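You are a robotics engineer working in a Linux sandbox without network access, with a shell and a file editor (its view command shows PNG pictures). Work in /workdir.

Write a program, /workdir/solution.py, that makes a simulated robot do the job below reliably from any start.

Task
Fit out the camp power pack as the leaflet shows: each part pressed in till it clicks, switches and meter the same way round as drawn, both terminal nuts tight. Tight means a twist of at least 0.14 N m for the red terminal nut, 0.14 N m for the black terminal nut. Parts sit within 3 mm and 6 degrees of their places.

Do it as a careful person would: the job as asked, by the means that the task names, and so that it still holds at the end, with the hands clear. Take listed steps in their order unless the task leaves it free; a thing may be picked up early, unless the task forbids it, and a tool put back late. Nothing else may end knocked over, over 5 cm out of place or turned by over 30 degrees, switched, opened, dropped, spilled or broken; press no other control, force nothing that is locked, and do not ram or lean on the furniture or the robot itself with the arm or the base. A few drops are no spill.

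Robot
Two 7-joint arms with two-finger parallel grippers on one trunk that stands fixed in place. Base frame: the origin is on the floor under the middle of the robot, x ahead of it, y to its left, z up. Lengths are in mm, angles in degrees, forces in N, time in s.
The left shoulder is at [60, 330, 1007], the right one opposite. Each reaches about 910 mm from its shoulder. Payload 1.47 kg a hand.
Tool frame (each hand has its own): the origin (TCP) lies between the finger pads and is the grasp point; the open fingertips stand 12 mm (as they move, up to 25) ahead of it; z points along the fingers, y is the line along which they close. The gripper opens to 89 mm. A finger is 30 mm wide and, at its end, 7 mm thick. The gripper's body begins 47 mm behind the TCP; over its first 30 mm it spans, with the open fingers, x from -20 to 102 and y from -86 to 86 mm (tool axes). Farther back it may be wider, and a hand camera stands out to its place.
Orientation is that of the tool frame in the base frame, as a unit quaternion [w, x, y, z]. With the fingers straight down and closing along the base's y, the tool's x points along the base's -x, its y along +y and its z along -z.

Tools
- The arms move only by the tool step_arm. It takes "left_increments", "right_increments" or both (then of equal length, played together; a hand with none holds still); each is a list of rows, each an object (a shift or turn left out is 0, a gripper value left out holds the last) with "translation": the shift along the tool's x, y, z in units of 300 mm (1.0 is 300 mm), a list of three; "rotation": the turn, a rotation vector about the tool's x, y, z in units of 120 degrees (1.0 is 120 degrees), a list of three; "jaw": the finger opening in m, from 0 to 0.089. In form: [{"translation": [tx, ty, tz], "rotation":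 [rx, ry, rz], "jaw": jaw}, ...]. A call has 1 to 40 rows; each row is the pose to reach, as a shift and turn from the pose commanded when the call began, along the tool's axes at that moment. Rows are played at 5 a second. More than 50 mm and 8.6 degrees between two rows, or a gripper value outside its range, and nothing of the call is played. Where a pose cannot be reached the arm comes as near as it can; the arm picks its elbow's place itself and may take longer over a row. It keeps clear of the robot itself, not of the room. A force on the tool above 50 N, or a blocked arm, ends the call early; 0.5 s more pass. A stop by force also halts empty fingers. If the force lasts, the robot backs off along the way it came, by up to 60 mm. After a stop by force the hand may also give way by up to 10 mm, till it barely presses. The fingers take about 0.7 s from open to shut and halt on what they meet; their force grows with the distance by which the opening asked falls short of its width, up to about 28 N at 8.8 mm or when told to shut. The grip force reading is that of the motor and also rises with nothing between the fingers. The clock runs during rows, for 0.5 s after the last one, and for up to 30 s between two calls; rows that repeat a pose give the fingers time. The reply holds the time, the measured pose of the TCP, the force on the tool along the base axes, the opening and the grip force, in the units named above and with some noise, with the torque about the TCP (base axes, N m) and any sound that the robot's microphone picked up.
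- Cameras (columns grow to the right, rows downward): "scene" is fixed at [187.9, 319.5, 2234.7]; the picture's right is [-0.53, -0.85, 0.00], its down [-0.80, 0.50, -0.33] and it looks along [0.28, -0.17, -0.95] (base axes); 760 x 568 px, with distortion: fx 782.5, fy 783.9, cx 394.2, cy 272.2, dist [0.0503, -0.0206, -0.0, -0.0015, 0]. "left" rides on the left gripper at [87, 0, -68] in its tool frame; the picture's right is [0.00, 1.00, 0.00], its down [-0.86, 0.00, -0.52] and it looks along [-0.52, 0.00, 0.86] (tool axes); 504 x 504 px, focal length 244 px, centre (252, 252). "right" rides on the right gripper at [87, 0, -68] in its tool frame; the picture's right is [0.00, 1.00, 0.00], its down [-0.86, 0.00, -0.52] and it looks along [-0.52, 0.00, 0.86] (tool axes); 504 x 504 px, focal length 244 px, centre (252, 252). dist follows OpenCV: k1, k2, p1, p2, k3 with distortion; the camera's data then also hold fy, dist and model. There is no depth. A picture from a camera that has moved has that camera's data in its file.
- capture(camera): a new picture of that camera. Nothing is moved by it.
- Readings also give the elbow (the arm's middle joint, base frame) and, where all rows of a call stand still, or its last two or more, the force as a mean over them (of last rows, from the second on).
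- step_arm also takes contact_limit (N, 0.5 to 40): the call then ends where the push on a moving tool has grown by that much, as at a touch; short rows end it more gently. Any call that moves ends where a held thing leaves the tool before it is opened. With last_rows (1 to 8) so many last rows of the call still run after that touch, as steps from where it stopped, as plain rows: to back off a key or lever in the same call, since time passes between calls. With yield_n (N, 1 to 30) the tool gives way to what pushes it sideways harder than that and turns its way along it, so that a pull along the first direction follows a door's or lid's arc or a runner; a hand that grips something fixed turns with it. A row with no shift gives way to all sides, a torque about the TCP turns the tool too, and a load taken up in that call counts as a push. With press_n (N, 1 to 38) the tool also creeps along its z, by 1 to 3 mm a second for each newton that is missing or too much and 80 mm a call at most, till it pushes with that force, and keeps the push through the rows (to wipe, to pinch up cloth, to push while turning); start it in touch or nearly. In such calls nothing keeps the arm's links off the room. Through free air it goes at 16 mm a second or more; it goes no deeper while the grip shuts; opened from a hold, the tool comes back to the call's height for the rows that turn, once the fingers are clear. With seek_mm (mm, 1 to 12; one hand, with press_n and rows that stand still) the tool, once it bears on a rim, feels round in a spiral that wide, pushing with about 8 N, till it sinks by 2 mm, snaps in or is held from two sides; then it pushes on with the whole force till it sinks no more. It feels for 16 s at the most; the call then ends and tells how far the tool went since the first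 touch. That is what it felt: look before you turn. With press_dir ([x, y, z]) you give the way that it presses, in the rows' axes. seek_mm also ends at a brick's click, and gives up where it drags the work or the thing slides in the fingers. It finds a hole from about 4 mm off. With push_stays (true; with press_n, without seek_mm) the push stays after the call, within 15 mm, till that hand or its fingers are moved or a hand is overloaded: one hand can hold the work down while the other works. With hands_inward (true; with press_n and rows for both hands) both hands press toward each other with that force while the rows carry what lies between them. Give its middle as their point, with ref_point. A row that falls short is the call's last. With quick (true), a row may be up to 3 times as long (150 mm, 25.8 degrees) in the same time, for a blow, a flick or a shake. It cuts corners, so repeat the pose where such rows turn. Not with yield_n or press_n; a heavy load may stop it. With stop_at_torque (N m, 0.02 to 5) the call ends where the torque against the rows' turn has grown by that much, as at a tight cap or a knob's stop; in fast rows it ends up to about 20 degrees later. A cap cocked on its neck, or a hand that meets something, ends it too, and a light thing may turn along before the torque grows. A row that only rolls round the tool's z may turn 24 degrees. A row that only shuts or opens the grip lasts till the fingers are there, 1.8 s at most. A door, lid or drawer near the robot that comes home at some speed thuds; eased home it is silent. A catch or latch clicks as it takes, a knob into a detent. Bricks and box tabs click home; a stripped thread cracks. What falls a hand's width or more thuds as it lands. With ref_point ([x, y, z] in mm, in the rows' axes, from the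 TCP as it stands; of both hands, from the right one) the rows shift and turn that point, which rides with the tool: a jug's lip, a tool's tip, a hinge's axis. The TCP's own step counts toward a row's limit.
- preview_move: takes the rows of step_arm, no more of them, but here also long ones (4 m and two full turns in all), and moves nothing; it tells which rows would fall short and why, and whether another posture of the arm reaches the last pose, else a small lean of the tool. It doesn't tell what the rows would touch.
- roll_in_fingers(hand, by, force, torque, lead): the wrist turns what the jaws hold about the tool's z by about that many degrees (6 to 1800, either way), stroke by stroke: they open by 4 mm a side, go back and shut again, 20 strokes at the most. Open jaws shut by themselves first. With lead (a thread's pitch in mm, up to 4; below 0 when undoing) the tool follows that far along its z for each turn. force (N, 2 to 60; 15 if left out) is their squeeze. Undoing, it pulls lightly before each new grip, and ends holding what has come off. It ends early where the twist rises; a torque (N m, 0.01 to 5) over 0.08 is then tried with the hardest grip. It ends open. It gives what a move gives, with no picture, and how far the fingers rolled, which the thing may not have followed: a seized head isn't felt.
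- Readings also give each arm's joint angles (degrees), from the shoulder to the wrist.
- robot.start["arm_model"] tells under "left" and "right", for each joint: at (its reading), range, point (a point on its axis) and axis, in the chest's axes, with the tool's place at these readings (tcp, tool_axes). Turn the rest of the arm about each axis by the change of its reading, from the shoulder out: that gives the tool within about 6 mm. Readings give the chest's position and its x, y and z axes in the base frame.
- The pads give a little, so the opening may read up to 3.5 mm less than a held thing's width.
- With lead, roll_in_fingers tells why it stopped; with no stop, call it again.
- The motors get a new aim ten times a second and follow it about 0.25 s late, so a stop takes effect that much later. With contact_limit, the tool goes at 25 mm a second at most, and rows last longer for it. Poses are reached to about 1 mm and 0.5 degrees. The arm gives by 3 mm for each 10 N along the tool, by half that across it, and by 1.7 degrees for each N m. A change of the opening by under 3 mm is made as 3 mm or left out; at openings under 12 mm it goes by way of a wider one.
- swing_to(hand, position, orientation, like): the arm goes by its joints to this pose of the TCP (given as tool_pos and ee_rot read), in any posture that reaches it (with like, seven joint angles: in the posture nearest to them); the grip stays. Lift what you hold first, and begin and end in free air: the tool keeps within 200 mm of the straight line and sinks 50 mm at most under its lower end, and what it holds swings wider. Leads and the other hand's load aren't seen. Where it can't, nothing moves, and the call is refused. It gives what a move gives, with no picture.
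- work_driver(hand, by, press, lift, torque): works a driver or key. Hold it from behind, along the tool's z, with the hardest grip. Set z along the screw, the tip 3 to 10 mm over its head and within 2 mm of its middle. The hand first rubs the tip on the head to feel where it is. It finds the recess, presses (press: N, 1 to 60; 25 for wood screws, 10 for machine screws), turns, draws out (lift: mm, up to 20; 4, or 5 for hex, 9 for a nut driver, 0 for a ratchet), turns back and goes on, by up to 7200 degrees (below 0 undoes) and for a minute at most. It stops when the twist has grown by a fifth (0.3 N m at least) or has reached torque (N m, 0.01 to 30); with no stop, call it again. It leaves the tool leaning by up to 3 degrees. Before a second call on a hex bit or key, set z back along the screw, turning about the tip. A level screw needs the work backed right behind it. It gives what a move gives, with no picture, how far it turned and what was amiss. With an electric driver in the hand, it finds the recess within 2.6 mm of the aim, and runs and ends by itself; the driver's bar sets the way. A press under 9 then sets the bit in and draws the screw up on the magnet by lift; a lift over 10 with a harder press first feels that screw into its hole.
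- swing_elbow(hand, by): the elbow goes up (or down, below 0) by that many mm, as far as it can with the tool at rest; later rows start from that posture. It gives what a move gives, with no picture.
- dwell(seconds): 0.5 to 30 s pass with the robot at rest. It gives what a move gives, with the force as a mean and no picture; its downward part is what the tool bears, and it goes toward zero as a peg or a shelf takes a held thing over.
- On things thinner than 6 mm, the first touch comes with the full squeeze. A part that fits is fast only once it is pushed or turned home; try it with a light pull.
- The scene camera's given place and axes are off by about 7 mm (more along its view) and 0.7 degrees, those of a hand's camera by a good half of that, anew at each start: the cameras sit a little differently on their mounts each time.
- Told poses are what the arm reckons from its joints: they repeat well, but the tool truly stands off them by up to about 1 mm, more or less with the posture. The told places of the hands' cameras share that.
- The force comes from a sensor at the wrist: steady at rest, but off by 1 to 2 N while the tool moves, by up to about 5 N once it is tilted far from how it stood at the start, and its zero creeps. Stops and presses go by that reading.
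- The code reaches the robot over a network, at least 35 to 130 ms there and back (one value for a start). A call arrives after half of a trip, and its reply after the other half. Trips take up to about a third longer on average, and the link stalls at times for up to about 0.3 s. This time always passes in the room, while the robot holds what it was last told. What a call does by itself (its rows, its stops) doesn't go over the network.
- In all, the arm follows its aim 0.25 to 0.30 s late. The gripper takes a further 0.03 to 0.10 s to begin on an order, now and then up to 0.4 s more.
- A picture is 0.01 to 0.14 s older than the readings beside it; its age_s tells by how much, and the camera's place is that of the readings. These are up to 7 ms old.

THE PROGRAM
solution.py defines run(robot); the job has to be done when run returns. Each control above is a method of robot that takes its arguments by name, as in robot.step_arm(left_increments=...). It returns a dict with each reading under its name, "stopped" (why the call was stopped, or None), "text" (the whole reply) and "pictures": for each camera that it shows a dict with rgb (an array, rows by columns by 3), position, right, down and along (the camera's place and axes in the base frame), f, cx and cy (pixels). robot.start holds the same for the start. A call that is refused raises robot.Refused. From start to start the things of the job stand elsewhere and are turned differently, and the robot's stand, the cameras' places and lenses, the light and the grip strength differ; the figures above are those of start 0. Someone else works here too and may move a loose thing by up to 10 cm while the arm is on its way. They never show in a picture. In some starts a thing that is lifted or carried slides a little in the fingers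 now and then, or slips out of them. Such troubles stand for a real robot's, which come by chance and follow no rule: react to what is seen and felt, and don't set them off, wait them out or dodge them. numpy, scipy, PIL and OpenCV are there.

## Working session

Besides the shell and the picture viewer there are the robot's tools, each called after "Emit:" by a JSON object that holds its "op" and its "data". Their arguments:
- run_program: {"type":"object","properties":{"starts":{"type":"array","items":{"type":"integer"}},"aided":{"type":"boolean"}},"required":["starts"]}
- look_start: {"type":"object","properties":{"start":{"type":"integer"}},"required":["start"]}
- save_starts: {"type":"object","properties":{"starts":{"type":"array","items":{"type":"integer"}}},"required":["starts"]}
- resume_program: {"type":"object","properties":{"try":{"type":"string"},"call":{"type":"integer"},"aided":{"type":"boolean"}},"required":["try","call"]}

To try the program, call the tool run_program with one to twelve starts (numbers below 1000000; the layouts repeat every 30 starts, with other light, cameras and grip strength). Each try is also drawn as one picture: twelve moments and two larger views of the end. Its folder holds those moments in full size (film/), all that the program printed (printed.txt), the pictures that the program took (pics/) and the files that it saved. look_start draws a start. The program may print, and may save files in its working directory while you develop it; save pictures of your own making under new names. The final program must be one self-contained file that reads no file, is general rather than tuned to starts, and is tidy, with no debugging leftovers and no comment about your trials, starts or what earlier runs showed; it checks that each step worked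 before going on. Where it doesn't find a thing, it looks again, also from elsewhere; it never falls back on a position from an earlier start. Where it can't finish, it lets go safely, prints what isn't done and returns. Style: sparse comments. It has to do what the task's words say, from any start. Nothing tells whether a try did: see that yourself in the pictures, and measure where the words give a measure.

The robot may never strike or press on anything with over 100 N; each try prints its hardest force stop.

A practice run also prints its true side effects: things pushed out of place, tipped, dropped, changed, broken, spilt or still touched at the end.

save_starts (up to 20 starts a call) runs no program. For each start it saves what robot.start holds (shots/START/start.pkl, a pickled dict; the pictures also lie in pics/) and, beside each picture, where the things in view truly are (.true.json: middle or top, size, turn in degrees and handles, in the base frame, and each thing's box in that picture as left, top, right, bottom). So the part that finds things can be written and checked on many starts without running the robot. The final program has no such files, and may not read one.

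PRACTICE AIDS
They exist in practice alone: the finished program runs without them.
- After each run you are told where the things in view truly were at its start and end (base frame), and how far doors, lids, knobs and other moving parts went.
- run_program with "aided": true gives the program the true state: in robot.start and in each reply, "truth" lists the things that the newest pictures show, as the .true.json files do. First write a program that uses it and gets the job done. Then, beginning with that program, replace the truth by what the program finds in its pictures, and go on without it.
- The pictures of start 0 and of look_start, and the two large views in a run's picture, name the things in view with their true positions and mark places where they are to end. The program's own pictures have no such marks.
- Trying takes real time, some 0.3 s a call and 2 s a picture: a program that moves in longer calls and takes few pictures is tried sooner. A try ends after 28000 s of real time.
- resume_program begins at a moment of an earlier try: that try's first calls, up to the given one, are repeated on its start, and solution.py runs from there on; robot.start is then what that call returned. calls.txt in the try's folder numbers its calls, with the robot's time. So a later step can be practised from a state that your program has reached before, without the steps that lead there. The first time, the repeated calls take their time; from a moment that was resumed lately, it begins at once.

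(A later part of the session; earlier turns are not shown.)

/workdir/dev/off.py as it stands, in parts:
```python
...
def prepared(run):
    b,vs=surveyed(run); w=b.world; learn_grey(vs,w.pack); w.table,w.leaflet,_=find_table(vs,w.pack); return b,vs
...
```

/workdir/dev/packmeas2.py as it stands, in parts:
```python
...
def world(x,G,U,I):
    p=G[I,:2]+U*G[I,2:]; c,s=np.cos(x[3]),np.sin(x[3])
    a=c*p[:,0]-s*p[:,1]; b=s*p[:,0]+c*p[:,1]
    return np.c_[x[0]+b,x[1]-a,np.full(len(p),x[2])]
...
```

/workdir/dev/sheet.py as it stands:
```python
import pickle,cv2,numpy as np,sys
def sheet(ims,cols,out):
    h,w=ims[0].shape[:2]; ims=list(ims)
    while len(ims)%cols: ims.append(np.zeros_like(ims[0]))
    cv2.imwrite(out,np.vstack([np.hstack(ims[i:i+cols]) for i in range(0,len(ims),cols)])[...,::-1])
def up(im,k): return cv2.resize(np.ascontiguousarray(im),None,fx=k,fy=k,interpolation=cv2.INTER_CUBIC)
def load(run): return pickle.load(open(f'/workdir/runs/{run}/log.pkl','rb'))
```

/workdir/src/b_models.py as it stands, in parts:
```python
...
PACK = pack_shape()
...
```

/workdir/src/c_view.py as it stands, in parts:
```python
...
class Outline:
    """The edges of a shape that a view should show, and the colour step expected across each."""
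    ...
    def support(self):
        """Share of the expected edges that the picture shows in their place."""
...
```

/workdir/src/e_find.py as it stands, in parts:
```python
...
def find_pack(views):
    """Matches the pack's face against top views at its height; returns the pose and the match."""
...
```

```bash
cd /workdir; cat dev/log.py dev/off.py dev/x_survey.py dev/t_plan.py dev/x_w1.py dev/x_drag.py dev/build.py dev/allplans.sh dev/tr.sh dev/pics.py; ls runs
```

```text
import pickle, time
LOG = []
T0 = time.time()
_call = Body.call
TRACE = open("trace.txt", "w", buffering=1)
CALLS = [0]
np.set_printoptions(suppress=True, precision=2, linewidth=200)


def note(*a):
    print(*a, file=TRACE)


def _logged(self, name, **arguments):
    try:
        reply = _call(self, name, **arguments)
    except self.robot.Refused as e:
        note("REFUSED", name, e)
        raise
    CALLS[0] += 1
    if name == "capture":
        picture = dict(reply["pictures"][arguments["camera"]])
        picture["rgb"] = cv2.imencode(".png", picture["rgb"])[1].tobytes()
        LOG.append((arguments["camera"], picture, {k: v for k, v in self.now.items() if k not in ("pictures", "text")}))
        note(f"   {CALLS[0]} picture #{len(LOG) - 1} {arguments['camera']}")
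    elif name != "dwell":
        hand = arguments.get("hand") or ("left" if "left_increments" in arguments else "right")
        extra = {k: v for k, v in arguments.items() if not k.endswith("increments") and k not in ("hand", "camera", "position", "orientation", "like", "press_dir")}
        text = [l for l in reply.get("text", "").splitlines() if not l.startswith(("left", "right", "time_s", "chest", "truth", "stop"))]
        rest = {k: v for k, v in reply.items() if not k.startswith(("left_", "right_", "time_s", "chest", "truth", "text", "pictures", "stopped"))}
        note(f"   {CALLS[0]} [{self.now['time_s']:.0f}|{time.time() - T0:.0f}] {'' if name == 'step_arm' else name[:5]} {hand[0]} {extra or ''} p={self.now[hand + '_tool_pos']} f={self.now[hand + '_ft_force']} "
             f"o={self.now[hand + '_opening']}/{self.now[hand + '_gripper_force']} q={np.round(self.joints(hand)).astype(int).tolist()} {'TOUCH' if 'as much as was asked' in (reply['stopped'] or '') else reply['stopped'] or ''} {' | '.join(text)[:500]}")
    return reply


Body.call = _logged


def save_log():
    pickle.dump(LOG, open("log.pkl", "wb"))
    print("real time", round(time.time() - T0))
from build import *; from geo import start, truth; import time, pickle, sys, glob
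from sheet import sheet, up
exec(source())
np.set_printoptions(suppress=True,precision=2,linewidth=170)
def load_views(run,body=None):
    n=int(run.split('start')[1]); s=start(n%30)
    class R: start=s
    b=body or Mover(R); vs=[]
    for hand,pic,now in pickle.load(open(f'/workdir/runs/{run}/log.pkl','rb')):
        pic=dict(pic); pic['rgb']=cv2.imdecode(np.frombuffer(pic['rgb'],np.uint8),1); b.now.update(now)
        v=View(pic,b.cameras[hand],b.tool(hand),np.concatenate([b.blocks(hand)[:11],b.blocks(other(hand))])); v.hand=hand; v.now=now; vs.append(v)
    return b,vs
def overlay(v,items,k=2,crop=None):
    im=up(v.rgb,k).copy()
    for shape,T,paint in items:
        for p in Outline(v,shape,T,paint).uv: cv2.circle(im,tuple(np.round(((p+.5)*k-.5)*16).astype(int)),10,(0,255,255),-1,cv2.LINE_AA,4)
    if crop is not None:
        c=np.clip(v.project(crop[0]).round().astype(int),crop[1],504-crop[1]); h=crop[1]
        im=im[(c[1]-h)*k:(c[1]+h)*k,(c[0]-h)*k:(c[0]+h)*k]
    return im
def lying(kind, xy, yaw, rest=0):
    T = kind.rests[rest]
    h = heading(T[:3, 2]) if abs(T[2, 2]) < 0.9 else 0
    return pose(rot(EZ, yaw - h), (*xy, TABLE)) @ T
def true_things(n):
    out=[]
    for t in truth(n%30):
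        w=t['name'].split()
        kind,col={'fuse':(FUSE,w[0]),'module':(SWITCH,w[0]),'relay':(RELAY,'grey'),'meter':(METER,'white'),'outlet':(USB,'blue') if w[0]=='usb' else (LIGHTER,'black')}[w[-1]]
        out.append(Thing(kind,col,lying(kind,t['centre'][:2],t['yaw']+(180 if t['tilt']>45 else 0))))
    return out
def surveyed(run):
    import os
    b,vs=load_views(run); n=int(run.split('start')[1]); f=f'/tmp/cal_{run}.pkl'
    half=len(vs)//2
    if not os.path.exists(f):
        pack=pickle.load(open('/workdir/dev/packs.pkl','rb'))[n%30]; cal=vs[0:4]+vs[half:half+4]
        pack=calibrate([vs[0],vs[half]],pack,(6,4,3)); pack=calibrate(cal,pack,(10,7,5,3,2,1.5))
        pickle.dump((pack,{h:b.cameras[h].offset for h in HANDS}),open(f,'wb'))
    pack,off=pickle.load(open(f,'rb')); b.world.pack=pack
    for h in HANDS:
        b.cameras[h].offset=off[h]; px=[]
        for v in vs:
            if v.hand==h:
                v.nudge=np.zeros(3); v.update()
                g=np.stack(np.meshgrid(np.arange(-560,560,10.),np.arange(-180,200,10.),-85.),-1).reshape(-1,3)
                uv=v.project(apply(pack,g)); uv=uv[v.inside(uv,4)].round().astype(int); hid=v.hidden|v.mask([apply(pack,PACK.points)],4)
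                uv=uv[~hid[uv[:,1],uv[:,0]]]; px.append(v.rgb[uv[:,1],uv[:,0]])
        b.cameras[h].grey=np.median(np.vstack(px),0)
    for v in vs: v.update()
    return b,vs
def prepared(run):
    b,vs=surveyed(run); w=b.world; learn_grey(vs,w.pack); w.table,w.leaflet,_=find_table(vs,w.pack); return b,vs
def compare(things,n):
    errs=[]; bad=[]
    for t in true_things(n):
        c=[x for x in things if np.linalg.norm(x.middle[:2]-t.middle[:2])<15]
        if len(c)!=1 or c[0].kind is not t.kind or c[0].colour!=t.colour or abs(c[0].pose[2,2]-t.pose[2,2])>.2: bad.append((str(t),[str(x) for x in c],t.middle.round())); continue
        x=c[0]; d=x.middle[:2]-t.middle[:2]
        if t.kind.turns and t.pose[2,2]>.9: a=wrap((heading(x.pose[:3,0])-heading(t.pose[:3,0]))*t.kind.turns)/t.kind.turns
        elif t.kind.turns: a=wrap(heading(x.pose[:3,2])-heading(t.pose[:3,2]))
        else: a=0
        errs.append((np.linalg.norm(d),abs(a),str(t)))
    return errs,bad
KINDS={k.name:k for k in KIT}
def load_world(n,w=None):
    d=pickle.load(open(f'/workdir/dev/worlds/{n%30}.pkl','rb')); things=[]
    for k,c,T,f in d['things']:
        t=Thing(KINDS[k],c,T); t.fit=f; things.append(t)
    if w is not None: w.pack,w.leaflet,w.table,w.things=d['pack'],d['leaflet'],d['table'],things
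    return things
def crops(sights,t,count=3,size=200,text=None):
    out=[]
    for s in best_sights(sights,t.middle,30,count=count):
        v=s.view; h=int(np.clip(1.9*t.kind.radius*v.f/np.linalg.norm(t.middle-v.eye),16,200)); k=size/(2*h)
        c=np.clip(v.project(t.middle).round().astype(int),h,504-h); im=np.clip(s.image*170,0,255).astype(np.uint8); im[s.hidden]=im[s.hidden]*(.7,.7,1)
        im=cv2.resize(im[c[1]-h:c[1]+h,c[0]-h:c[0]+h],(size,size),interpolation=cv2.INTER_CUBIC)
        for p in Outline(v,t.kind.shape,t.pose,t.colour).uv: cv2.circle(im,tuple(np.round(((p-c+h+.5)*k-.5)*16).astype(int)),9,(0,255,255),-1,cv2.LINE_AA,4)
        cv2.putText(im,text or f'{t} {t.fit:.2f}',(2,14),0,.45,(255,255,0),1); out.append(im)
    return out+[np.zeros((size,size,3),np.uint8)]*(count-len(out))
def survey(m):
    views = [View(m.robot.start["pictures"][h], m.cameras[h], m.tool(h), np.concatenate([m.blocks(h)[:11], m.blocks(other(h))])) for h in HANDS]
    pack, score = find_pack(views)
    pack = calibrate(views, pack, (6, 4, 3))
    m.world.pack = pack
    for hand in ("right", "left"):
        m.park(other(hand))
        s = -1 if hand == "left" else 1
        arm = m.arms[hand]
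        out = heading(pack[:3, 3] - arm.shoulder)
        ahead = heading(pack[:3, 1])
        v = []
        v.append(m.look(hand, apply(pack, (s * 40, 60, 0)), 400, (ahead, out), (31, 40)))
        v.append(m.look(hand, apply(pack, (s * 40, 0, 0)), 230, (out + 90, out + 60, out + 40), (31, 20, 10)))
        v.append(m.look(hand, apply(pack, (s * 40, 30, 0)), 250, (out + 150, out + 180), (0, -10, -20)))
        v.append(m.look(hand, apply(pack, (s * 60, -20, 0)), 170, (out - 90, out - 60, out - 40), (31, 20, 10)))
        for x, y, d in ((70, 150, 350), (60, -190, 300), (280, -130, 300), (300, 110, 300), (510, 90, 300), (520, -130, 300)):
            v.append(m.look(hand, apply(pack, (s * x, y, -85)), d, ahead + np.array([0, 25, -25, 50, -50, 90, -90, 180]), (31, 42, 18, 5)))
        note(hand, [x is not None for x in v])


def run(robot):
    m = Mover(robot)
    try:
        survey(m)
    finally:
        save_log()
from off import *
def world_for(n,m):
    load_world(n,m.world)
if __name__=='__main__':
  for n in map(int,sys.argv[1:]):
    class R: start=start(n)
    m=Planner(R); world_for(n,m); w=m.world; t0=time.time(); out=[]
    for i,(kind,col,x,y) in enumerate(STEPS):
        m.aim_at(x,y); c=[t for t in w.loose() if t.kind is kind and t.colour==col]; txt=''
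        for k in range(4):
            p=m.plan(c)
            if p.target is None: break
            txt+=f'{p.hand[0]}{p.cost:.0f}'+('' if p.grasp.snug else '~')+('>' if p.thing in c else f'[{p.thing}]'); p.thing.pose=p.target
        if not np.isfinite(p.cost) or p.target is not None: txt+='FAIL(%s)'%(apply(inv(w.pack),c[0].middle)[:2].round()); t=c[0]
        else: t=p.thing; txt+=f'{p.hand[0]}{p.cost:.0f}' if txt or p.cost>6.5 else ''
        if txt: out.append(f'{i}{kind.name[:2]}:'+txt)
        t.pose=w.pack@shift(x,y,-kind.sink); t.fitted=True
    print(n,f'{time.time()-t0:.0f}s',' '.join(out),flush=True)
def world1(m):
    m.cameras["left"].offset = np.array([-3.3138, -.051, 6.4029, .0052, .0027, -.0066])
    m.cameras["right"].offset = np.array([-.8258, -3.7159, 4.7645, -.0021, -.0032, -.0009])
    w = m.world
    w.pack, w.leaflet, w.table = np.array([[0.004107800475277629, 0.9999915629520358, 0.0, 404.57109552770896], [-0.9999915629520358, 0.004107800475277628, 0.0, -49.85313835997933], [0.0, 0.0, 1.0, 825.2573154695707], [0.0, 0.0, 0.0, 1.0]]), np.array([[0.1335738936065531, 0.4942519759879545, -0.8589953429319557, 674.208865075728], [-0.9910387889711817, 0.06629631377461831, -0.1159608448332086, -26.55059219780881], [-0.0003656519100931563, 0.866787045941447, 0.49867833649235327, 745.3642813853248], [0.0, 0.0, 0.0, 1.0]]), np.array([[193.92742692760675, 593.2870056822741, 740.0], [199.2182739397643, -694.7021273999482, 740.0], [799.2132117109859, -692.2374471147816, 740.0], [793.9223646988282, 595.7516859674406, 740.0]])
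    kinds = {k.name: k for k in KIT}
    w.things = [Thing(kinds[k], c, np.array(T)) for k, c, T in [('rack', 'wood', [[-0.004363966682320252, -0.999990477852031, 2.498940737144806e-07, 299.43829258007275], [0.9999904778364251, -0.004363966683649383, -5.591259326154045e-06, 275.06117598698836], [5.592296614767533e-06, 2.2549162477082127e-07, 0.9999999999843376, 740.001219802338], [0.0, 0.0, 0.0, 1.0]]), ('block', 'wood', [[0.9999999317037862, 0.00036958240892502223, -1.1251168724795945e-06, 469.8759007205206], [-0.00036958240679342905, 0.999999931702626, 1.8941713963446842e-06, -444.7703333956745], [1.1258168480650788e-06, -1.8937554435780365e-06, 0.9999999999975732, 740.000166068053], [0.0, 0.0, 0.0, 1.0]]), ('cover', 'clear', [[-0.11464845888654214, -0.9934061258471213, -2.086672885370197e-06, 465.74073426289556], [0.9934061258431793, -0.11464845887819994, -3.754898678203597e-06, 235.2040331717731], [3.4909055183720984e-06, -2.5034069736887634e-06, 0.9999999999907733, 739.9996563859172], [0.0, 0.0, 0.0, 1.0]]), ('fuse', 'orange', [[-7.351262956219703e-07, 0.09348306029661019, 0.9956208703301875, 205.71937559653702], [-6.628687594605351e-10, 0.9956208703304564, -0.09348306029663594, 176.39602541407638], [-0.9999999999997298, -6.938182179047954e-08, -7.318451152497411e-07, 744.5004261742248], [0.0, 0.0, 0.0, 1.0]]), ('switch', 'yellow', [[-0.10053716686138141, -0.8423321617138297, 0.5294986377904987, 268.76629225788383], [0.15712920196340016, -0.5389587454919713, -0.8275469077629775, 498.2329801962567], [0.9824472972988588, 4.768453418370427e-07, 0.18654036568512689, 748.6183957440893], [0.0, 0.0, 0.0, 1.0]]), ('fuse', 'yellow', [[-1.7018827049651882e-07, 0.9779927810437844, 0.20863873136648245, 547.6998536912766], [4.5325026775444756e-07, 0.2086387313665395, -0.977992781043682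, 84.03666985955992], [-0.9999999999998828, -7.187733910809915e-08, -4.787833547198711e-07, 744.5004200389253], [0.0, 0.0, 0.0, 1.0]]), ('fuse', 'yellow', [[2.0939257049790225e-07, 0.30506837006792814, -0.9523304518831968, 265.64655770140484], [-1.1681733930472339e-07, -0.9523304518832036, -0.305068370067956, 293.95085452196037], [-0.9999999999999712, 1.7512775971399457e-07, -1.6377364598588873e-07, 744.5001534618444], [0.0, 0.0, 0.0, 1.0]]), ('USB outlet', 'blue', [[0.35406527472739585, -0.9352207125764739, -4.074162485012899e-07, 582.036518044838], [0.9352207125763308, 0.35406527472696764, 8.584709750477136e-07, -477.7985425624757], [-6.58607891056503e-07, -6.849788758643162e-07, 0.9999999999995485, 740.0001263216558], [0.0, 0.0, 0.0, 1.0]]), ('lighter outlet', 'black', [[0.9995952395788088, 0.02844920053728945, 4.1575799718414554e-07, 282.36241156992475], [-0.02844920053718885, 0.9995952395788679, -2.4591178184136086e-07, -355.6948444293785], [-4.225857083982032e-07, 2.339842638481353e-07, 0.9999999999998833, 740.0005362306006], [0.0, 0.0, 0.0, 1.0]]), ('lighter outlet', 'black', [[0.9999743548158451, -0.007161683490712231, -4.6177279428567447e-07, 243.689335892692], [0.007161683490888468, 0.9999743548158778, 3.811384009589397e-07, -284.59815788259607], [4.5903135944351604e-07, -3.844356971918384e-07, 0.9999999999998207, 740.0000253946494], [0.0, 0.0, 0.0, 1.0]]), ('switch', 'blue', [[-0.17752409951705023, -0.3071380447153982, 0.9349606492142132, 580.0437202470796], [0.057293986158046345, -0.9516649733432055, -0.3017468768053746, 137.89920545940444], [0.9824472470523711, 2.799074407528354e-07, 0.18654063031720358, 748.6180178172092], [0.0, 0.0, 0.0, 1.0]]), ('switch', 'green', [[0.17899495085970593, 0.28151522323031714, -0.9427141595713501, 378.9138029649557], [-0.05251359596666806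, 0.9595567617861824, 0.2765739379425791, 439.0236985865224], [0.9824475201278599, -2.7943320382477056e-08, 0.18653919211419942, 748.6184797984972], [0.0, 0.0, 0.0, 1.0]]), ('switch', 'red', [[-0.15701506775593727, -0.5399107257326777, 0.8269478077463004, 559.0946900618424], [0.1007158767181362, -0.8417222868846567, -0.5304336941961375, 360.847800065927], [0.982447240656971, 6.910230707603805e-07, 0.18654066399856856, 748.6185317421481], [0.0, 0.0, 0.0, 1.0]]), ('key', 'red', [[-0.49289066921302244, -0.3430973139331634, 0.7995892829287967, 494.5341582214011], [-0.8700912528020109, 0.19435787908545074, -0.4529527863197579, -543.9234296332626], [4.071553537142011e-07, -0.9189718428816271, -0.3943231568023626, 759.3435949147232], [0.0, 0.0, 0.0, 1.0]]), ('fuse', 'blue', [[1.1159759453048417e-06, 0.4240993938487152, -0.9056156492331099, 612.8210612653515], [8.429972811378333e-07, -0.9056156492337509, -0.4240993938479766, 216.9093509363377], [-0.9999999999990216, -2.90146808106678e-07, -1.368159916183164e-06, 744.4999453996562], [0.0, 0.0, 0.0, 1.0]]), ('nut', 'black', [[0.9954835540898191, 0.09493415368922158, -1.1651284577791008e-07, 248.5520609536565], [-0.09493415368919693, 0.9954835540898078, 2.0150586076641828e-07, -444.25796684829805], [1.3511641016738942e-07, -1.8953472203783662e-07, 0.9999999999999729, 740.0001763873242], [0.0, 0.0, 0.0, 1.0]]), ('fuse', 'red', [[-5.714703294951426e-07, -0.9780082888614035, 0.20856602532067176, 386.7877847823318], [-2.858667665836777e-07, 0.20856602532085708, 0.9780082888614892, 174.95183141041898], [-0.9999999999997958, 4.992806238070255e-07, -3.987693624404478e-07, 744.500278114421], [0.0, 0.0, 0.0, 1.0]]), ('fuse', 'green', [[-3.5014641105531776e-07, 0.48987632922758806, 0.8717919373694512, 197.07352517045086], [2.373239159828446e-07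, 0.8717919373695209, -0.4898763292275318, 310.93660643229714], [-0.9999999999999105, 3.53686379588137e-08, -4.215141868564926e-07, 744.5001460165124], [0.0, 0.0, 0.0, 1.0]]), ('nut', 'red', [[0.9995261634974848, 0.030780651129106235, 2.6011554064611673e-07, 496.7802349647899], [-0.03078065112911268, 0.9995261634975182, 2.0826976697963772e-08, -264.9760539199307], [-2.593512205042818e-07, -2.882363382605528e-08, 0.9999999999999659, 740.0000607121542], [0.0, 0.0, 0.0, 1.0]]), ('relay', 'grey', [[-4.4522622517319954e-07, -0.08726207307836194, -0.9961853896749683, 420.22706920959814], [-8.273984241758759e-07, -0.9961853896746938, 0.08726207307870769, -318.89913165295303], [-0.9999999999995586, 8.630935850017204e-07, 3.713273588622003e-07, 753.9998123066548], [0.0, 0.0, 0.0, 1.0]]), ('relay', 'grey', [[5.298729516704493e-07, -0.8933017057464369, 0.44945752025105296, 290.8481309263413], [-5.601376150173476e-07, 0.4494575202507804, 0.8933017057465555, -543.7442089811975], [-0.9999999999997028, -7.250944750012103e-07, -2.622165040419759e-07, 753.9999214042859], [0.0, 0.0, 0.0, 1.0]]), ('volt meter', 'white', [[-0.5286759440857859, 0.8488237426845123, -2.4457385085652847e-07, 249.37581381476517], [-0.8488237426845382, -0.5286759440857154, 3.0059854243232046e-07, -26.53674597820268], [1.2585486833265843e-07, 3.665193096580263e-07, 0.999999999999925, 739.9999475865533], [0.0, 0.0, 0.0, 1.0]])]]
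    return {str(t): t for t in w.things}
def raw(m, hand, d, n=1, hold=0, **kw):
    t = m.tool(hand)[:3, :3].T @ np.array(d, float) / 300
    rows = [dict(translation=(t * k / n).tolist()) for k in range(1, n + 1)]
    return m.call("step_arm", **{hand + "_increments": rows + rows[-1:] * hold}, **kw)


def run(robot):
    m = Planner(robot)
    P = world1(m)
    try:
        for h, name, lean, d in (("left", "green switch", 0, (0, 70, 0)), ("left", "red switch", 28, (0, 70, 0)), ("left", "blue fuse", 0, (0, 70, 0)), 
                                 ("right", "blue USB outlet", 28, (0, -70, 0)), ("right", "red key", 0, (0, -40, 0))):
            t = P[name]
            m.jaws(h, 0)
            R = tool_axes(0, lean)
            c = block_corners(hand_blocks(0.0)[:2]).reshape(-1, 3) @ R.T
            low = c[c[:, 2] < c[:, 2].min() + 0.5].mean(0)
            top = max(b[:, 2].max() for b in t.bodies())
            goal = pose(R, np.r_[t.middle[:2], top] - low)
            m.travel(h, shift(z=25) @ goal)
            raw(m, h, (0, 0, -32), n=8, contact_limit=3)
            note(name, "over top", m.tool(h)[2, 3] - goal[2, 3])
            raw(m, h, (0, 0, -2.0), hold=2)
            raw(m, h, np.array(d) / 2, n=5, hold=2)
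            raw(m, h, np.array(d) / 2, n=5, hold=2)
            raw(m, h, (0, 0, 40), n=2)
            t.pose = shift(*d) @ t.pose
            m.picture(h)
        h, t = "left", P["clear cover"]
        m.park("right")
        along = t.pose[:3, 0] * np.sign(t.pose[1, 0])
        R = tool_axes(heading(-along), 46)
        m.jaws(h, 60)
        goal = pose(R, t.middle * (1, 1, 0) + 70 * along + (TABLE + 14) * EZ) @ shift(z=-tip(42))
        m.travel(h, goal @ shift(z=-75))
        m.picture(h)
        m.line(h, goal, 60, contact_limit=5)
        m.jaws(h, 30)
        m.world.things.remove(t)
        m.held[h] = Hold(t, inv(m.tool(h)) @ t.pose, 42)
        m.go(h, shift(z=200) @ m.tool(h))
        m.picture(h)
        R = tool_axes(0, 44)
        pts = apply(m.held[h].pose, COVER.shape.points) @ R.T
        note("stick", pts.round())
        low = pts[np.argsort(pts[:, 2])[:4]]
        s = P["blue switch"]
        goal = pose(R, s.middle * (1, 1, 0) + (0, -48, TABLE + 3 + low[:, 2].mean() - low[:, 2].min()) - low.mean(0))
        m.travel(h, shift(z=60) @ goal)
        m.line(h, goal, 60, contact_limit=4)
        m.picture(h)
        for k in range(2):
            raw(m, h, (0, 50, 0), n=8, hold=2)
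            m.picture(h)
        raw(m, h, (0, -10, 80), n=4)
        s = P["red fuse"]
        goal = pose(R, s.middle * (1, 1, 0) + (0, -44, TABLE + 2 + low[:, 2].mean() - low[:, 2].min()) - low.mean(0))
        m.travel(h, shift(z=60) @ goal)
        m.line(h, goal, 60, contact_limit=4)
        for k in range(2):
            raw(m, h, (0, 70, 0), n=8, hold=2)
            m.picture(h)
    finally:
        save_log()
import sys,glob
def source(extra=(),mods=None):
    files=sorted(glob.glob('/workdir/src/*.py'))
    if mods: files=[f for f in files if f.split('/')[-1][0] in mods]
    return ''.join(open(f).read() for f in files)+''.join('\n\n'+open('/workdir/dev/'+e).read() for e in extra)
if __name__=='__main__':
    mods=sys.argv[1] if sys.argv[1]!='all' else None
    s=source(sys.argv[2:],mods); compile(s,'solution.py','exec'); open('/workdir/solution.py','w').write(s); print(len(s.splitlines()),'lines')
cd /workdir/dev; export OMP_NUM_THREADS=1 OPENBLAS_NUM_THREADS=1; python t_plan.py 0 1 2 3 4 5 6 7 8 9 10 11 12 13 > /tmp/p1.txt 2>&1 & 
python t_plan.py 14 15 16 17 18 19 20 21 22 23 24 26 27 28 29 > /tmp/p2.txt 2>&1; wait; cat /tmp/p1.txt /tmp/p2.txt
#!/bin/bash
# compact trace: tr.sh RUN FROM TO
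sed -n "${2:-1},${3:-\$}p" /workdir/runs/$1/trace.txt | sed -E "s/ \{[\"'](left|right|stops|fingers).*$//; s/(left|right) joints allow[^]]*\]//; s/\| stops so far[^|]*//; s/stops so far[^|]*//; s/, 'press_dir'[^]]*\]//; s/ q=\[[^]]*\]//; s/\(.* hand\): the force on the tool changed.*got/TOUCH/; s/'//g; s/step_ //; s/^ +//" | cut -c1-170
import sys,pickle,cv2,numpy as np
from sheet import *
L=load(sys.argv[1]); idx=[int(a) for a in sys.argv[2].split(',')] if ',' in sys.argv[2] or ':' not in sys.argv[2] else list(range(*[int(a) for a in sys.argv[2].split(':')]))
crop=len(sys.argv)>4
ims=[]
for i in idx:
    if i>=len(L): continue
    im=cv2.imdecode(np.frombuffer(L[i][1]['rgb'],np.uint8),1)
    if crop: im=up(im[170:422,126:378],1.5)
    im=np.ascontiguousarray(im[::-1,::-1]); cv2.putText(im,str(i),(4,20),0,.7,(0,255,255),2); ims.append(im)
sheet(ims,int(sys.argv[3]),'/tmp/a.png')
003_start2
004_start0
005_start1
006_start1
007_start0
007_start1
007_start13
007_start2
007_start21
007_start4
008_start0
008_start1
008_start13
008_start21
009_start1
010_start1
011_start1
012_start1
013_start1
014_start1
015_start1
016_start1
017_start1
018_start0
018_start1
018_start10
018_start11
018_start2
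018_start3
018_start4
018_start5
018_start6
018_start7
018_start8
018_start9
019_start12
019_start13
019_start14
019_start15
019_start16
019_start17
019_start18
019_start19
019_start20
020_start21
020_start22
020_start23
020_start24
020_start25
020_start26
020_start27
020_start28
020_start29
021_start1
022_start1
023_start1
024_start1
```

```bash
cd /workdir; cat dev/x_e3.py dev/x_e4.py | head -130; grep -n "def bear" -A22 dev/x_phys.py | head -60
```

```text
STIFF = np.array([1500, 1500, 1000, 1000, 1000, 800, 800.])


def raw(m, hand, d, turn=(0, 0, 0), n=1, hold=0, **kw):
    R = m.tool(hand)[:3, :3]
    t, w = R.T @ np.array(d, float) / 300, R.T @ np.array(turn, float) / 120
    rows = [dict(translation=(t * k / n).tolist(), rotation=(w * k / n).tolist()) for k in range(1, n + 1)]
    return m.call("step_arm", **{hand + "_increments": rows + rows[-1:] * hold}, **kw)


def give(m, hand):
    T, P, A = (a[0] for a in m.arms[hand].forward(m.joints(hand)[None]))
    J = np.c_[np.cross(A, T[:3, 3] - P) / 1000, A]
    C = J.T @ (J[:, :3] / STIFF[:, None])
    return np.vstack([C[:3] * 1000 + T[:3, :3] @ np.diag([.15, .15, .3]) @ T[:3, :3].T, np.degrees(C[3:])])


def bear(m, hand, F, zero):
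    d = give(m, hand) @ (m.force(hand) - zero - F)
    r = raw(m, hand, d[:3], d[3:], n=2, hold=1)
    note("        F", F, "torque", m.now[hand + "_wrist_torque"], "tilt", turn_of(m.tool(hand)[:3, :3] @ R0[0].T))
    return "heard" in r["text"]


R0 = [None]


def run(robot):
    m = Body(robot)
    t = robot.start["time_s"]
    h = "right" if t < 150 else "left"
    R0[0] = m.tool(h)[:3, :3]
    try:
        if 290 < t < 300:
            raw(m, h, (0, 0, 5))
        zero = m.force(h)
        raw(m, h, (0, 0, -30), n=8, contact_limit=4)
        done = False
        for F in (5, 5, 8, 8, 8, 12, 12, 16, 16, 20, 20, 24, 24, 28, 28):
            z = m.tool(h)[2, 3]
            done = bear(m, h, F * EZ, zero)
            if done:
                break
            if m.force(h)[2] - zero[2] < 0.4 * F:
                bear(m, h, 0 * EZ, zero)
                raw(m, h, (0, 0, -20), n=8, contact_limit=4)
        bear(m, h, 0 * EZ, zero)
        m.picture(h)
        m.jaws(h, m.opening(h) + 12)
        raw(m, h, (0, 0, 30))
        m.picture(h)
        if not done:
            m.jaws(h, 0)
            raw(m, h, (0, 0, -40), n=8, contact_limit=4)
            for F in (10, 15, 20, 25, 30, 35, 40):
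                if bear(m, h, F * EZ, zero):
                    break
            bear(m, h, 0 * EZ, zero)
            raw(m, h, (0, 0, 30))
            m.jaws(h, 60)
            m.picture(h)
    finally:
        save_log()
def run(robot):
    m, P = setup(robot)
    h = "right"
    try:
        t = Thing(NUT, "red", lying(NUT, (498, -267), 0))
        m.world.things.append(t)
        g, held = pick(m, h, t, [g for g in table_grasps(t, False) if g.lean == 0], [np.eye(4)])
        place = place_of(m, NUT, "red")
        poses = np.array([place @ shift(z=27) @ s @ inv(held) for s in symmetries(NUT)])
        q, cost = m.arms[h].solve(poses)
        k = np.argmin(cost + np.abs(q[:, 6] + 60) / 100)
        m.travel(h, poses[k], skip=t)
        v = m.picture(h)
        place = place @ symmetries(NUT)[k] @ shift(0, 0, 0)
        place[:3, 3] += (0.6, 0, 0.4)
        depth = lambda: (inv(place) @ m.tool(h) @ held)[:3, 3]
        m.line(h, place @ shift(z=21) @ inv(held), speed=50)
        zero = m.force(h)
        R0[0] = m.tool(h)[:3, :3]
        raw(m, h, (0, 0, -15), n=4, contact_limit=3)
        note("depth", depth())
        for F in (4, 4):
            bear(m, h, F * EZ, zero)
        note("depth", depth())
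        for stroke in range(22):
            for part in range(2):
                r = raw(m, h, (0, 0, 0), (0, 0, -90), n=9, stop_at_torque=0.12)
                note("depth", stroke, depth(), m.now[h + "_wrist_torque"], heading(m.tool(h)[:3, 0]))
                if r["stopped"]:
                    break
            if r["stopped"]:
                break
            bear(m, h, 0 * EZ, zero)
            m.jaws(h, 38)
            if stroke in (0, 5):
                m.picture(h)
            raw(m, h, (0, 0, 0), (0, 0, 180), n=9)
            m.jaws(h, 15)
            bear(m, h, 3 * EZ, zero)
        m.picture(h)
        for k in range(10):
            raw(m, h, (0, 0, 0), (0, 0, -3), n=1, hold=2)
            note("depth", depth(), m.now[h + "_wrist_torque"], heading(m.tool(h)[:3, 0]))
        m.jaws(h, 45)
        raw(m, h, (0, 0, 30))
        m.picture(h)
    finally:
        save_log()
```

View /workdir/start0/pics/000_scene.png

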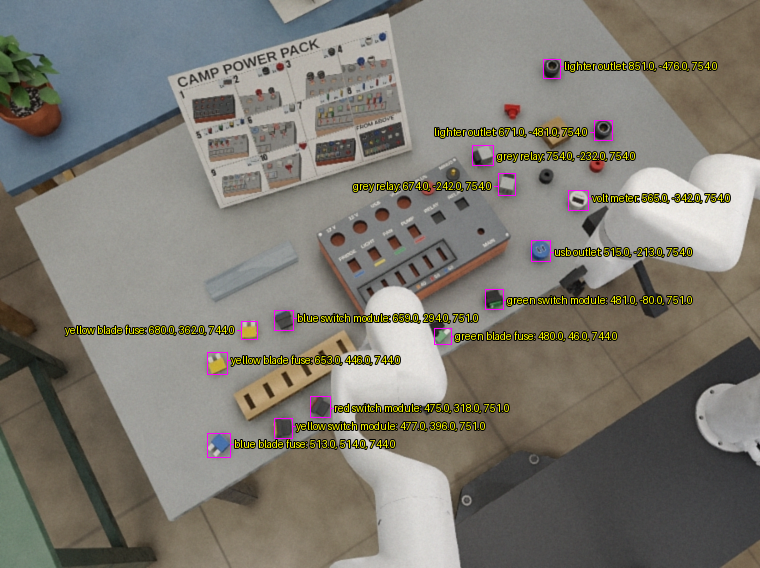

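```bash
cd /workdir/runs; for r in 009 010 011 012 013 014 015 016 017; do echo "== $r $(wc -l < ${r}_start1/trace.txt) $(grep -c snap ${r}_start1/trace.txt)"; done; for r in 011 012 013 014 015; do echo == $r; grep -v "^ *F " ${r}_start1/trace.txt | grep "p=\[" | sed -E 's/.*p=\[[^,]*, [^,]*, ([^]]*)\] f=\[([^,]*), ([^,]*), ([^]]*)\] o=([0-9.]*).*(snap).*/\1:\4 SNAP/; s/.*p=\[[^,]*, [^,]*, ([^]]*)\] f=\[([^,]*), ([^,]*), ([^]]*)\] o=([0-9.]*).*/\1:\4/' | head -26 | tr '\n' ' '; echo; done
```

```text
== 009 361 1
== 010 78 0
== 011 130 1
== 012 37 1
== 013 31 1
== 014 41 1
== 015 34 1
== 016 23 1
== 017 177 0
== 011
900.0:-0.2 899.9:-0.2 900.0:-0.2 900.0:-0.3 899.9:0.0 900.0:-0.1 900.0:-0.1 900.0:0.0 900.0:0.0 900.0:0.1 900.0:0.1 900.0:-0.2 900.0:-0.1 900.0:0.0 900.0:0.1 900.1:-0.2 900.1:0.0 900.1:-0.1 900.1:0.0 900.0:-0.1 900.1:-0.1 900.1:0.0 900.1:-0.1 900.1:0.1 900.1:-0.1 900.1:-0.2 
== 012
862.2:0.8 862.2:4.8 862.2:5.3 862.2:8.9 862.2:7.8 862.2:7.8 862.1:12.2 862.1:11.4 861.7:14.9 861.5:16.8 861.2:19.3 861.2:19.0 860.7:23.4 860.7:24.0 860.4:26.9 856.3:21.1 SNAP 856.3:1.0 854.4:0.0 884.0:-0.3 
== 013
876.9:0.0 876.7:4.2 875.7:3.9 874.7:6.4 873.3:5.4 872.8:7.8 872.3:11.2 872.3:10.9 871.7:14.5 871.3:14.9 870.8:18.9 870.7:19.8 867.5:18.5 SNAP 867.5:3.3 865.4:0.1 894.8:-0.1 
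== 014
870.5:0.0 868.0:0.0 868.9:0.0 866.3:0.1 866.4:3.0 865.2:7.2 865.2:7.3 865.2:7.2 861.3:3.5 861.1:1.7 860.1:-0.2 860.0:9.1 859.2:13.0 859.1:16.4 858.1:17.8 858.1:18.3 858.0:23.3 858.0:24.1 854.4:22.1 SNAP 854.4:2.6 853.6:-0.2 883.5:-0.2 
== 015
872.7:0.3 871.9:3.8 868.9:0.1 869.0:0.0 857.7:0.7 857.4:7.2 857.5:6.7 857.4:8.1 857.3:10.8 857.3:12.4 857.2:14.7 857.2:16.2 857.5:19.9 857.5:19.8 856.4:21.8 SNAP 856.4:3.1 854.9:0.1 884.3:-0.2 
```

```bash
cd /workdir/runs; grep -h "seek" 009_start1/trace.txt 01[0-7]_start1/trace.txt | sed -E 's/q=\[[^]]*\]//; s/press_dir[^]]*\]//' | cut -c1-520 | head -8; echo; tail -n 22 011_start1/trace.txt | cut -c1-150; echo; sed -n 1,30p 016_start1/trace.txt | cut -c1-130
```

```text
   24 [113|141]  r {'press_n': 30, 'seek_mm': 3} p=[343.5, -43.7, 860.9] f=[0.0, 0.1, 0.0] o=9.1/27.4  stopped in row 5 (right hand): it sank and bears again, or is held from two sides; the commanded pose is now the measured one the right tool went since the first touch: [-0.2, -0.9, -7.0]

   109 [202|121]  r  p=[346.8, -42.3, 899.8] f=[0.1, 0.1, 0.0] o=19.9/0.1 q=[41, -7, 4, 137, 1, 50, 44]  
   110 [202|122]  r  p=[343.8, -43.2, 899.9] f=[-0.1, 0.0, -0.1] o=19.9/0.1 q=[41, -8, 4, 137, 1, 50, 44]  
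   111 [203|123]  r  p=[342.6, -41.4, 903.4] f=[0.0, 0.0, -0.2] o=19.9/0.1 q=[41, -8, 5, 137, 1, 51, 44]  
   112 [204|124]  r  p=[343.9, -43.9, 899.9] f=[-0.2, -0.2, -0.1] o=19.9/0.1 q=[41, -8, 4, 137, 1, 50, 44]  
   113 [205|124]  r  p=[347.1, -41.3, 900.6] f=[-0.1, -0.3, -0.3] o=19.9/0.0 q=[41, -7, 4, 136, 1, 50, 44]  
   114 [206|125]  r  p=[343.7, -43.8, 899.4] f=[-0.4, -0.6, -0.2] o=19.9/0.0 q=[41, -8, 4, 137, 1, 50, 44]  
   115 [206|126]  r  p=[341.4, -44.2, 900.5] f=[-0.1, 0.0, -0.3] o=19.9/0.0 q=[41, -8, 5, 138, 1, 50, 44]  
   116 [207|127]  r  p=[343.9, -44.0, 899.5] f=[0.1, 0.0, -0.1] o=19.9/0.1 q=[41, -8, 4, 137, 1, 50, 44]  
   117 [208|127]  r  p=[341.2, -42.8, 900.7] f=[0.1, -0.1, -0.1] o=19.9/0.0 q=[41, -8, 5, 138, 1, 50, 44]  
   118 [209|128]  r  p=[343.5, -44.0, 899.8] f=[-0.1, 0.1, -0.1] o=19.9/0.0 q=[41, -8, 4, 137, 1, 50, 44]  
   119 [209|129]  r  p=[344.8, -46.2, 898.6] f=[-0.1, 0.0, -0.1] o=19.9/0.0 q=[40, -8, 4, 138, 1, 50, 44]  
   120 [210|129]  r  p=[343.7, -43.8, 899.9] f=[-0.1, 0.0, -0.3] o=19.9/0.1 q=[41, -8, 4, 137, 1, 50, 44]  
   121 [211|130]  r  p=[343.8, -43.9, 900.0] f=[0.0, 0.0, 0.0] o=0.0/22.7 q=[41, -8, 4, 137, 1, 50, 44]  
   122 [214|132]  r {'contact_limit': 4} p=[343.8, -43.3, 869.7] f=[-0.2, -0.6, 1.0] o=0.0/22.2 q=[40, -5, 5, 140, 1, 45, 44] TOUCH 
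   123 [216|136]  r {'press_n': 10} p=[343.9, -42.9, 869.6] f=[-2.9, -1.4, 8.0] o=0.0/22.1 q=[40, -4, 5, 140, 1, 45, 44]  
   124 [218|140]  r {'press_n': 20} p=[344.0, -42.8, 869.6] f=[-6.4, -5.2, 18.8] o=0.0/22.2 q=[40, -4, 5, 139, 1, 45, 44]  
   125 [220|143]  r {'press_n': 28} p=[344.2, -42.6, 869.4] f=[-7.9, -8.8, 28.6] o=0.0/22.4 q=[40, -4, 5, 139, 1, 45, 44]  
   126 [222|147]  r {'press_n': 33} p=[344.6, -42.4, 868.7] f=[-9.3, -10.4, 32.9] o=0.0/22.7 q=[40, -4, 5, 139, 1, 45, 44]  
   127 [224|151]  r {'press_n': 38} p=[344.3, -42.2, 865.0] f=[-10.5, -11.8, 37.7] o=0.0/22.2 q=[40, -4, 5, 140, 1, 44, 44]  heard: snap
   128 [225|152]  r  p=[342.9, -44.0, 885.8] f=[0.2, -0.1, -0.4] o=0.0/21.7 q=[40, -7, 5, 139, 1, 48, 44]  
   129 [226|153]  r  p=[343.9, -44.0, 887.1] f=[0.0, -0.1, -0.1] o=40.1/0.1 q=[40, -6, 5, 138, 1, 48, 44]  
   131 picture #0 right

   1 [298|56]  l  p=[342.3, 3.3, 868.4] f=[-0.3, 0.2, -0.2] o=43.1/27.6 q=[49, 0, 0, 134, 1, 45, -41]  
   2 [299|59]  l {'contact_limit': 4} p=[342.7, 3.6, 864.1] f=[0.1, 0.2, -0.2] o=43.1/28.2 q=[48, 1, 0, 134, 0, 44, -41] TOUCH 
   3 [300|62]  l  p=[342.4, 4.0, 863.0] f=[1.4, -0.2, 1.2] o=43.1/27.3 q=[48, 1, 0, 135, 1, 43, -42]  
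        F [0. 0. 5.] torque [-0.22, -0.05, -0.14] tilt [-0.65 -0.16 -0.16]
   4 [301|65]  l  p=[342.4, 4.0, 863.0] f=[0.3, 0.2, 0.6] o=43.1/27.2 q=[48, 1, 0, 135, 1, 43, -42]  
        F [0. 0. 0.] torque [-0.14, -0.07, -0.08] tilt [-0.49 -0.16 -0.16]
   5 [302|68]  l {'contact_limit': 4} p=[343.4, 3.5, 862.5] f=[-0.2, -0.1, 0.8] o=42.8/28.0 q=[48, 1, 1, 135, 1, 43, -42] TOUCH 
   6 [304|70]  l  p=[342.4, 5.0, 861.1] f=[0.6, 0.4, 2.3] o=42.8/28.0 q=[48, 1, 1, 135, 0, 44, -41]  
        F [0. 0. 5.] torque [0.15, -0.06, -0.01] tilt [ 0.08 -0.08  0.  ]
   7 [305|72]  l  p=[342.8, 4.9, 860.3] f=[0.4, 0.2, 5.7] o=42.8/27.8 q=[48, 1, 1, 134, 0, 44, -41]  
        F [0. 0. 8.] torque [0.17, -0.16, -0.01] tilt [ 0.41 -0.08  0.  ]
   8 [306|75]  l  p=[342.8, 4.9, 860.2] f=[0.1, 0.5, 7.6] o=42.8/28.3 q=[48, 1, 1, 134, 0, 44, -41]  
        F [0. 0. 8.] torque [0.19, -0.16, 0.0] tilt [0.32 0.   0.  ]
   9 [307|78]  l  p=[342.8, 4.9, 860.2] f=[0.3, 0.3, 7.5] o=42.8/28.5 q=[48, 1, 1, 134, 0, 44, -41]  
        F [0. 0. 8.] torque [0.21, -0.13, 0.0] tilt [0.32 0.   0.  ]
   10 [308|81]  l  p=[343.1, 4.6, 859.3] f=[-1.2, 0.2, 11.9] o=42.8/27.8 q=[48, 2, 1, 134, 0, 44, -41]  heard: snap
        F [ 0.  0. 12.] torque [0.49, 0.02, -0.03] tilt [0.32 0.   0.  ]
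   11 [310|85]  l  p=[343.1, 4.6, 859.3] f=[1.2, -3.3, -3.1] o=42.8/27.8 q=[48, 2, 1, 134, 0, 44, -41]  
        F [0. 0. 0.] torque [0.08, -0.18, -0.09] tilt [0.24 0.08 0.  ]
   13 picture #0 left
   14 [312|89]  l  p=[343.2, 5.0, 860.3] f=[-0.3, 0.2, 0.1] o=55.3/0.0 q=[48, 1, 1, 135, 1, 43, -42]  
   15 [313|90]  l  p=[343.3, 5.3, 889.9] f=[-0.2, 0.3, -0.1] o=55.3/0.0 q=[48, -2, 1, 133, 1, 48, -42]  
   17 picture #1 left
```

```bash
cd /workdir/runs; grep "^depth" 017_start1/trace.txt | cut -c1-90 | awk 'NR<8 || NR%4==0 || NR>24' | head -30; sed -n 18,34p 017_start1/trace.txt | cut -c1-110; cd ../dev; export OMP_NUM_THREADS=1 OPENBLAS_NUM_THREADS=1; cat > /tmp/t1.py <<'E'
from off import *
for run in ('018_start0','018_start3','019_start13','019_start17','020_start22','020_start28'):
    b,vs=prepared(run); h=len(vs)//2
    print(run,[round(Outline(v,PACK,b.world.pack).support(),2) for v in vs[:4]+vs[h:h+4]], round(find_pack([vs[0],vs[h]])[1],2))
E
cp /tmp/t1.py t_tmp.py; python t_tmp.py; cat t_pack.py
```

```text
depth [-0.62 -0.52 13.55]
depth [-0.9  -0.98 11.25]
depth 0 [-1.28  0.55 10.95] [-0.01, 0.0, 0.03] 0.3444491209638536
depth 0 [ 0.14  1.1  10.65] [-0.03, 0.05, 0.02] -89.83752140648755
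depth 1 [-1.97  0.77 11.85] [0.05, 0.03, 0.02] 0.3443383240559814
depth 1 [ 0.15  1.32 11.45] [0.03, 0.02, 0.02] -89.83752140648755
depth 2 [-0.25 -0.17 12.05] [0.03, 0.03, 0.02] 0.0
depth 2 [-0.47  0.11 11.75] [0.0, -0.04, 0.02] -90.16139096898353
depth 4 [-0.22  0.75 11.27] [0.01, -0.07, 0.02] -89.83224809101999
depth 6 [ 0.11  1.28 12.66] [0.03, -0.04, 0.03] -89.83431064462926
depth 8 [ 0.19  1.3  13.26] [0.02, 0.0, 0.01] -89.83516999200587
depth 10 [ 0.09  1.33 13.76] [-0.01, 0.12, 0.03] -89.83425068008493
depth 11 [-1.09  0.48 14.47] [-0.01, 0.02, 0.03] 0.0027503486836931708
depth 11 [ 0.27  1.46 14.06] [0.03, 0.01, -0.19] -88.37652184158043
depth [ 0.31  1.44 14.06] [0.02, -0.02, 0.17] -90.80765424708372
depth [ 0.45  1.3  14.06] [0.03, -0.02, 0.2] -93.80740103237883
depth [ 0.54  1.36 13.96] [0.04, 0.0, 0.25] -96.4827166141088
depth [ 0.59  1.28 13.96] [0.04, -0.01, 0.21] -99.49078319064516
depth [ 0.68  1.33 13.96] [0.02, -0.02, 0.31] -102.498588333764
depth [ 0.9   1.42 13.96] [0.03, 0.0, 0.49] -105.20249173778758
depth [ 1.14  1.37 13.96] [0.05, 0.03, 0.45] -108.22793298631548
depth [ 0.68  1.04 13.96] [0.0, 0.02, 0.44] -111.34594362039778
depth [ 0.95  1.15 13.96] [0.04, -0.01, 0.37] -114.23742791378109
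depth [ 1.07  1.06 13.96] [0.02, 0.0, 0.33] -117.32256066255944
   18 picture #2 right
   19 [21|23]  r  p=[472.5, -124.4, 874.5] f=[0.1, 0.0, -0.2] o=27.9/27.6 q=[24, 5, 2, 127, 0, 48, -63]  
   20 [22|25]  r {'contact_limit': 3} p=[473.0, -124.8, 867.1] f=[-0.2, -0.4, -0.2] o=27.9/27.8 q=[24, 6, 2, 1
depth [-0.62 -0.52 13.55]
   21 [23|26]  r  p=[473.1, -125.3, 864.8] f=[2.9, 0.0, -1.1] o=27.6/27.4 q=[24, 6, 2, 127, 0, 47, -64]  
        F [0. 0. 4.] torque [0.01, -0.07, -0.01] tilt [-0.    0.32 -0.16]
   22 [24|28]  r  p=[473.1, -125.3, 864.8] f=[1.5, -0.9, 3.4] o=27.6/27.7 q=[24, 7, 2, 127, 0, 47, -64]  
        F [0. 0. 4.] torque [-0.02, -0.03, 0.0] tilt [-0.08  0.24 -0.16]
depth [-0.9  -0.98 11.25]
   23 [27|32]  r {'stop_at_torque': 0.12} p=[472.8, -125.3, 864.5] f=[1.2, -1.7, 3.7] o=27.6/28.1 q=[28, 6, -2
depth 0 [-1.28  0.55 10.95] [-0.01, 0.0, 0.03] 0.3444491209638536
   24 [30|36]  r {'stop_at_torque': 0.12} p=[472.7, -124.8, 864.2] f=[-0.1, -0.4, 4.0] o=27.6/28.0 q=[32, 6, -
depth 0 [ 0.14  1.1  10.65] [-0.03, 0.05, 0.02] -89.83752140648755
   25 [31|38]  r  p=[472.7, -124.8, 864.3] f=[2.5, 2.5, -1.8] o=27.6/27.7 q=[32, 6, -6, 128, 1, 45, 116]  
        F [0. 0. 0.] torque [0.0, 0.01, 0.02] tilt [ -0.51  -0.   180.  ]
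   26 [32|39]  r  p=[473.2, -125.2, 864.8] f=[0.0, -0.1, 0.1] o=37.6/0.0 q=[32, 6, -6, 128, 1, 45, 116]  
   28 picture #3 right
018_start0 [0.73, 0.67, 0.72, 0.56, 0.73, 0.63, 0.84, 0.52] 0.81
018_start3 [0.8, 0.79, 0.77, 0.75, 0.77, 0.69, 0.73, 0.67] 0.82
019_start13 [0.76, 0.71, 0.71, 0.73, 0.78, 0.78, 0.76, 0.81] 0.83
019_start17 [0.7, 0.67, 0.73, 0.63, 0.74, 0.61, 0.76, 0.67] 0.88
020_start22 [0.73, 0.67, 0.68, 0.5, 0.79, 0.76, 0.73, 0.61] 0.85
020_start28 [0.72, 0.73, 0.52, 0.57, 0.75, 0.72, 0.65, 0.59] 0.85
from build import *; from geo import start; import time; from sheet import *
exec(source())
np.set_printoptions(suppress=True,precision=1,linewidth=160)
out={}
for i in range(30):
    s=start(i)
    class R: start=s
    b=Body(R); t=time.time()
    vs=[View(s['pictures'][h],b.cameras[h],b.tool(h),np.concatenate([b.blocks(h)[:9],b.blocks(other(h))])) for h in HANDS]
    T,sc=find_pack(vs); T2=calibrate(vs,T,(6,4,3,2))
    print(i,round(sc,2),T[:3,3],heading(T[:3,0]).__round__(1),T2[:3,3],heading(T2[:3,0]).__round__(1),[round(Outline(v,PACK,T2).support(),2) for v in vs],round(time.time()-t,1))
    out[i]=T2
pickle.dump(out,open('packs.pkl','wb'))
```

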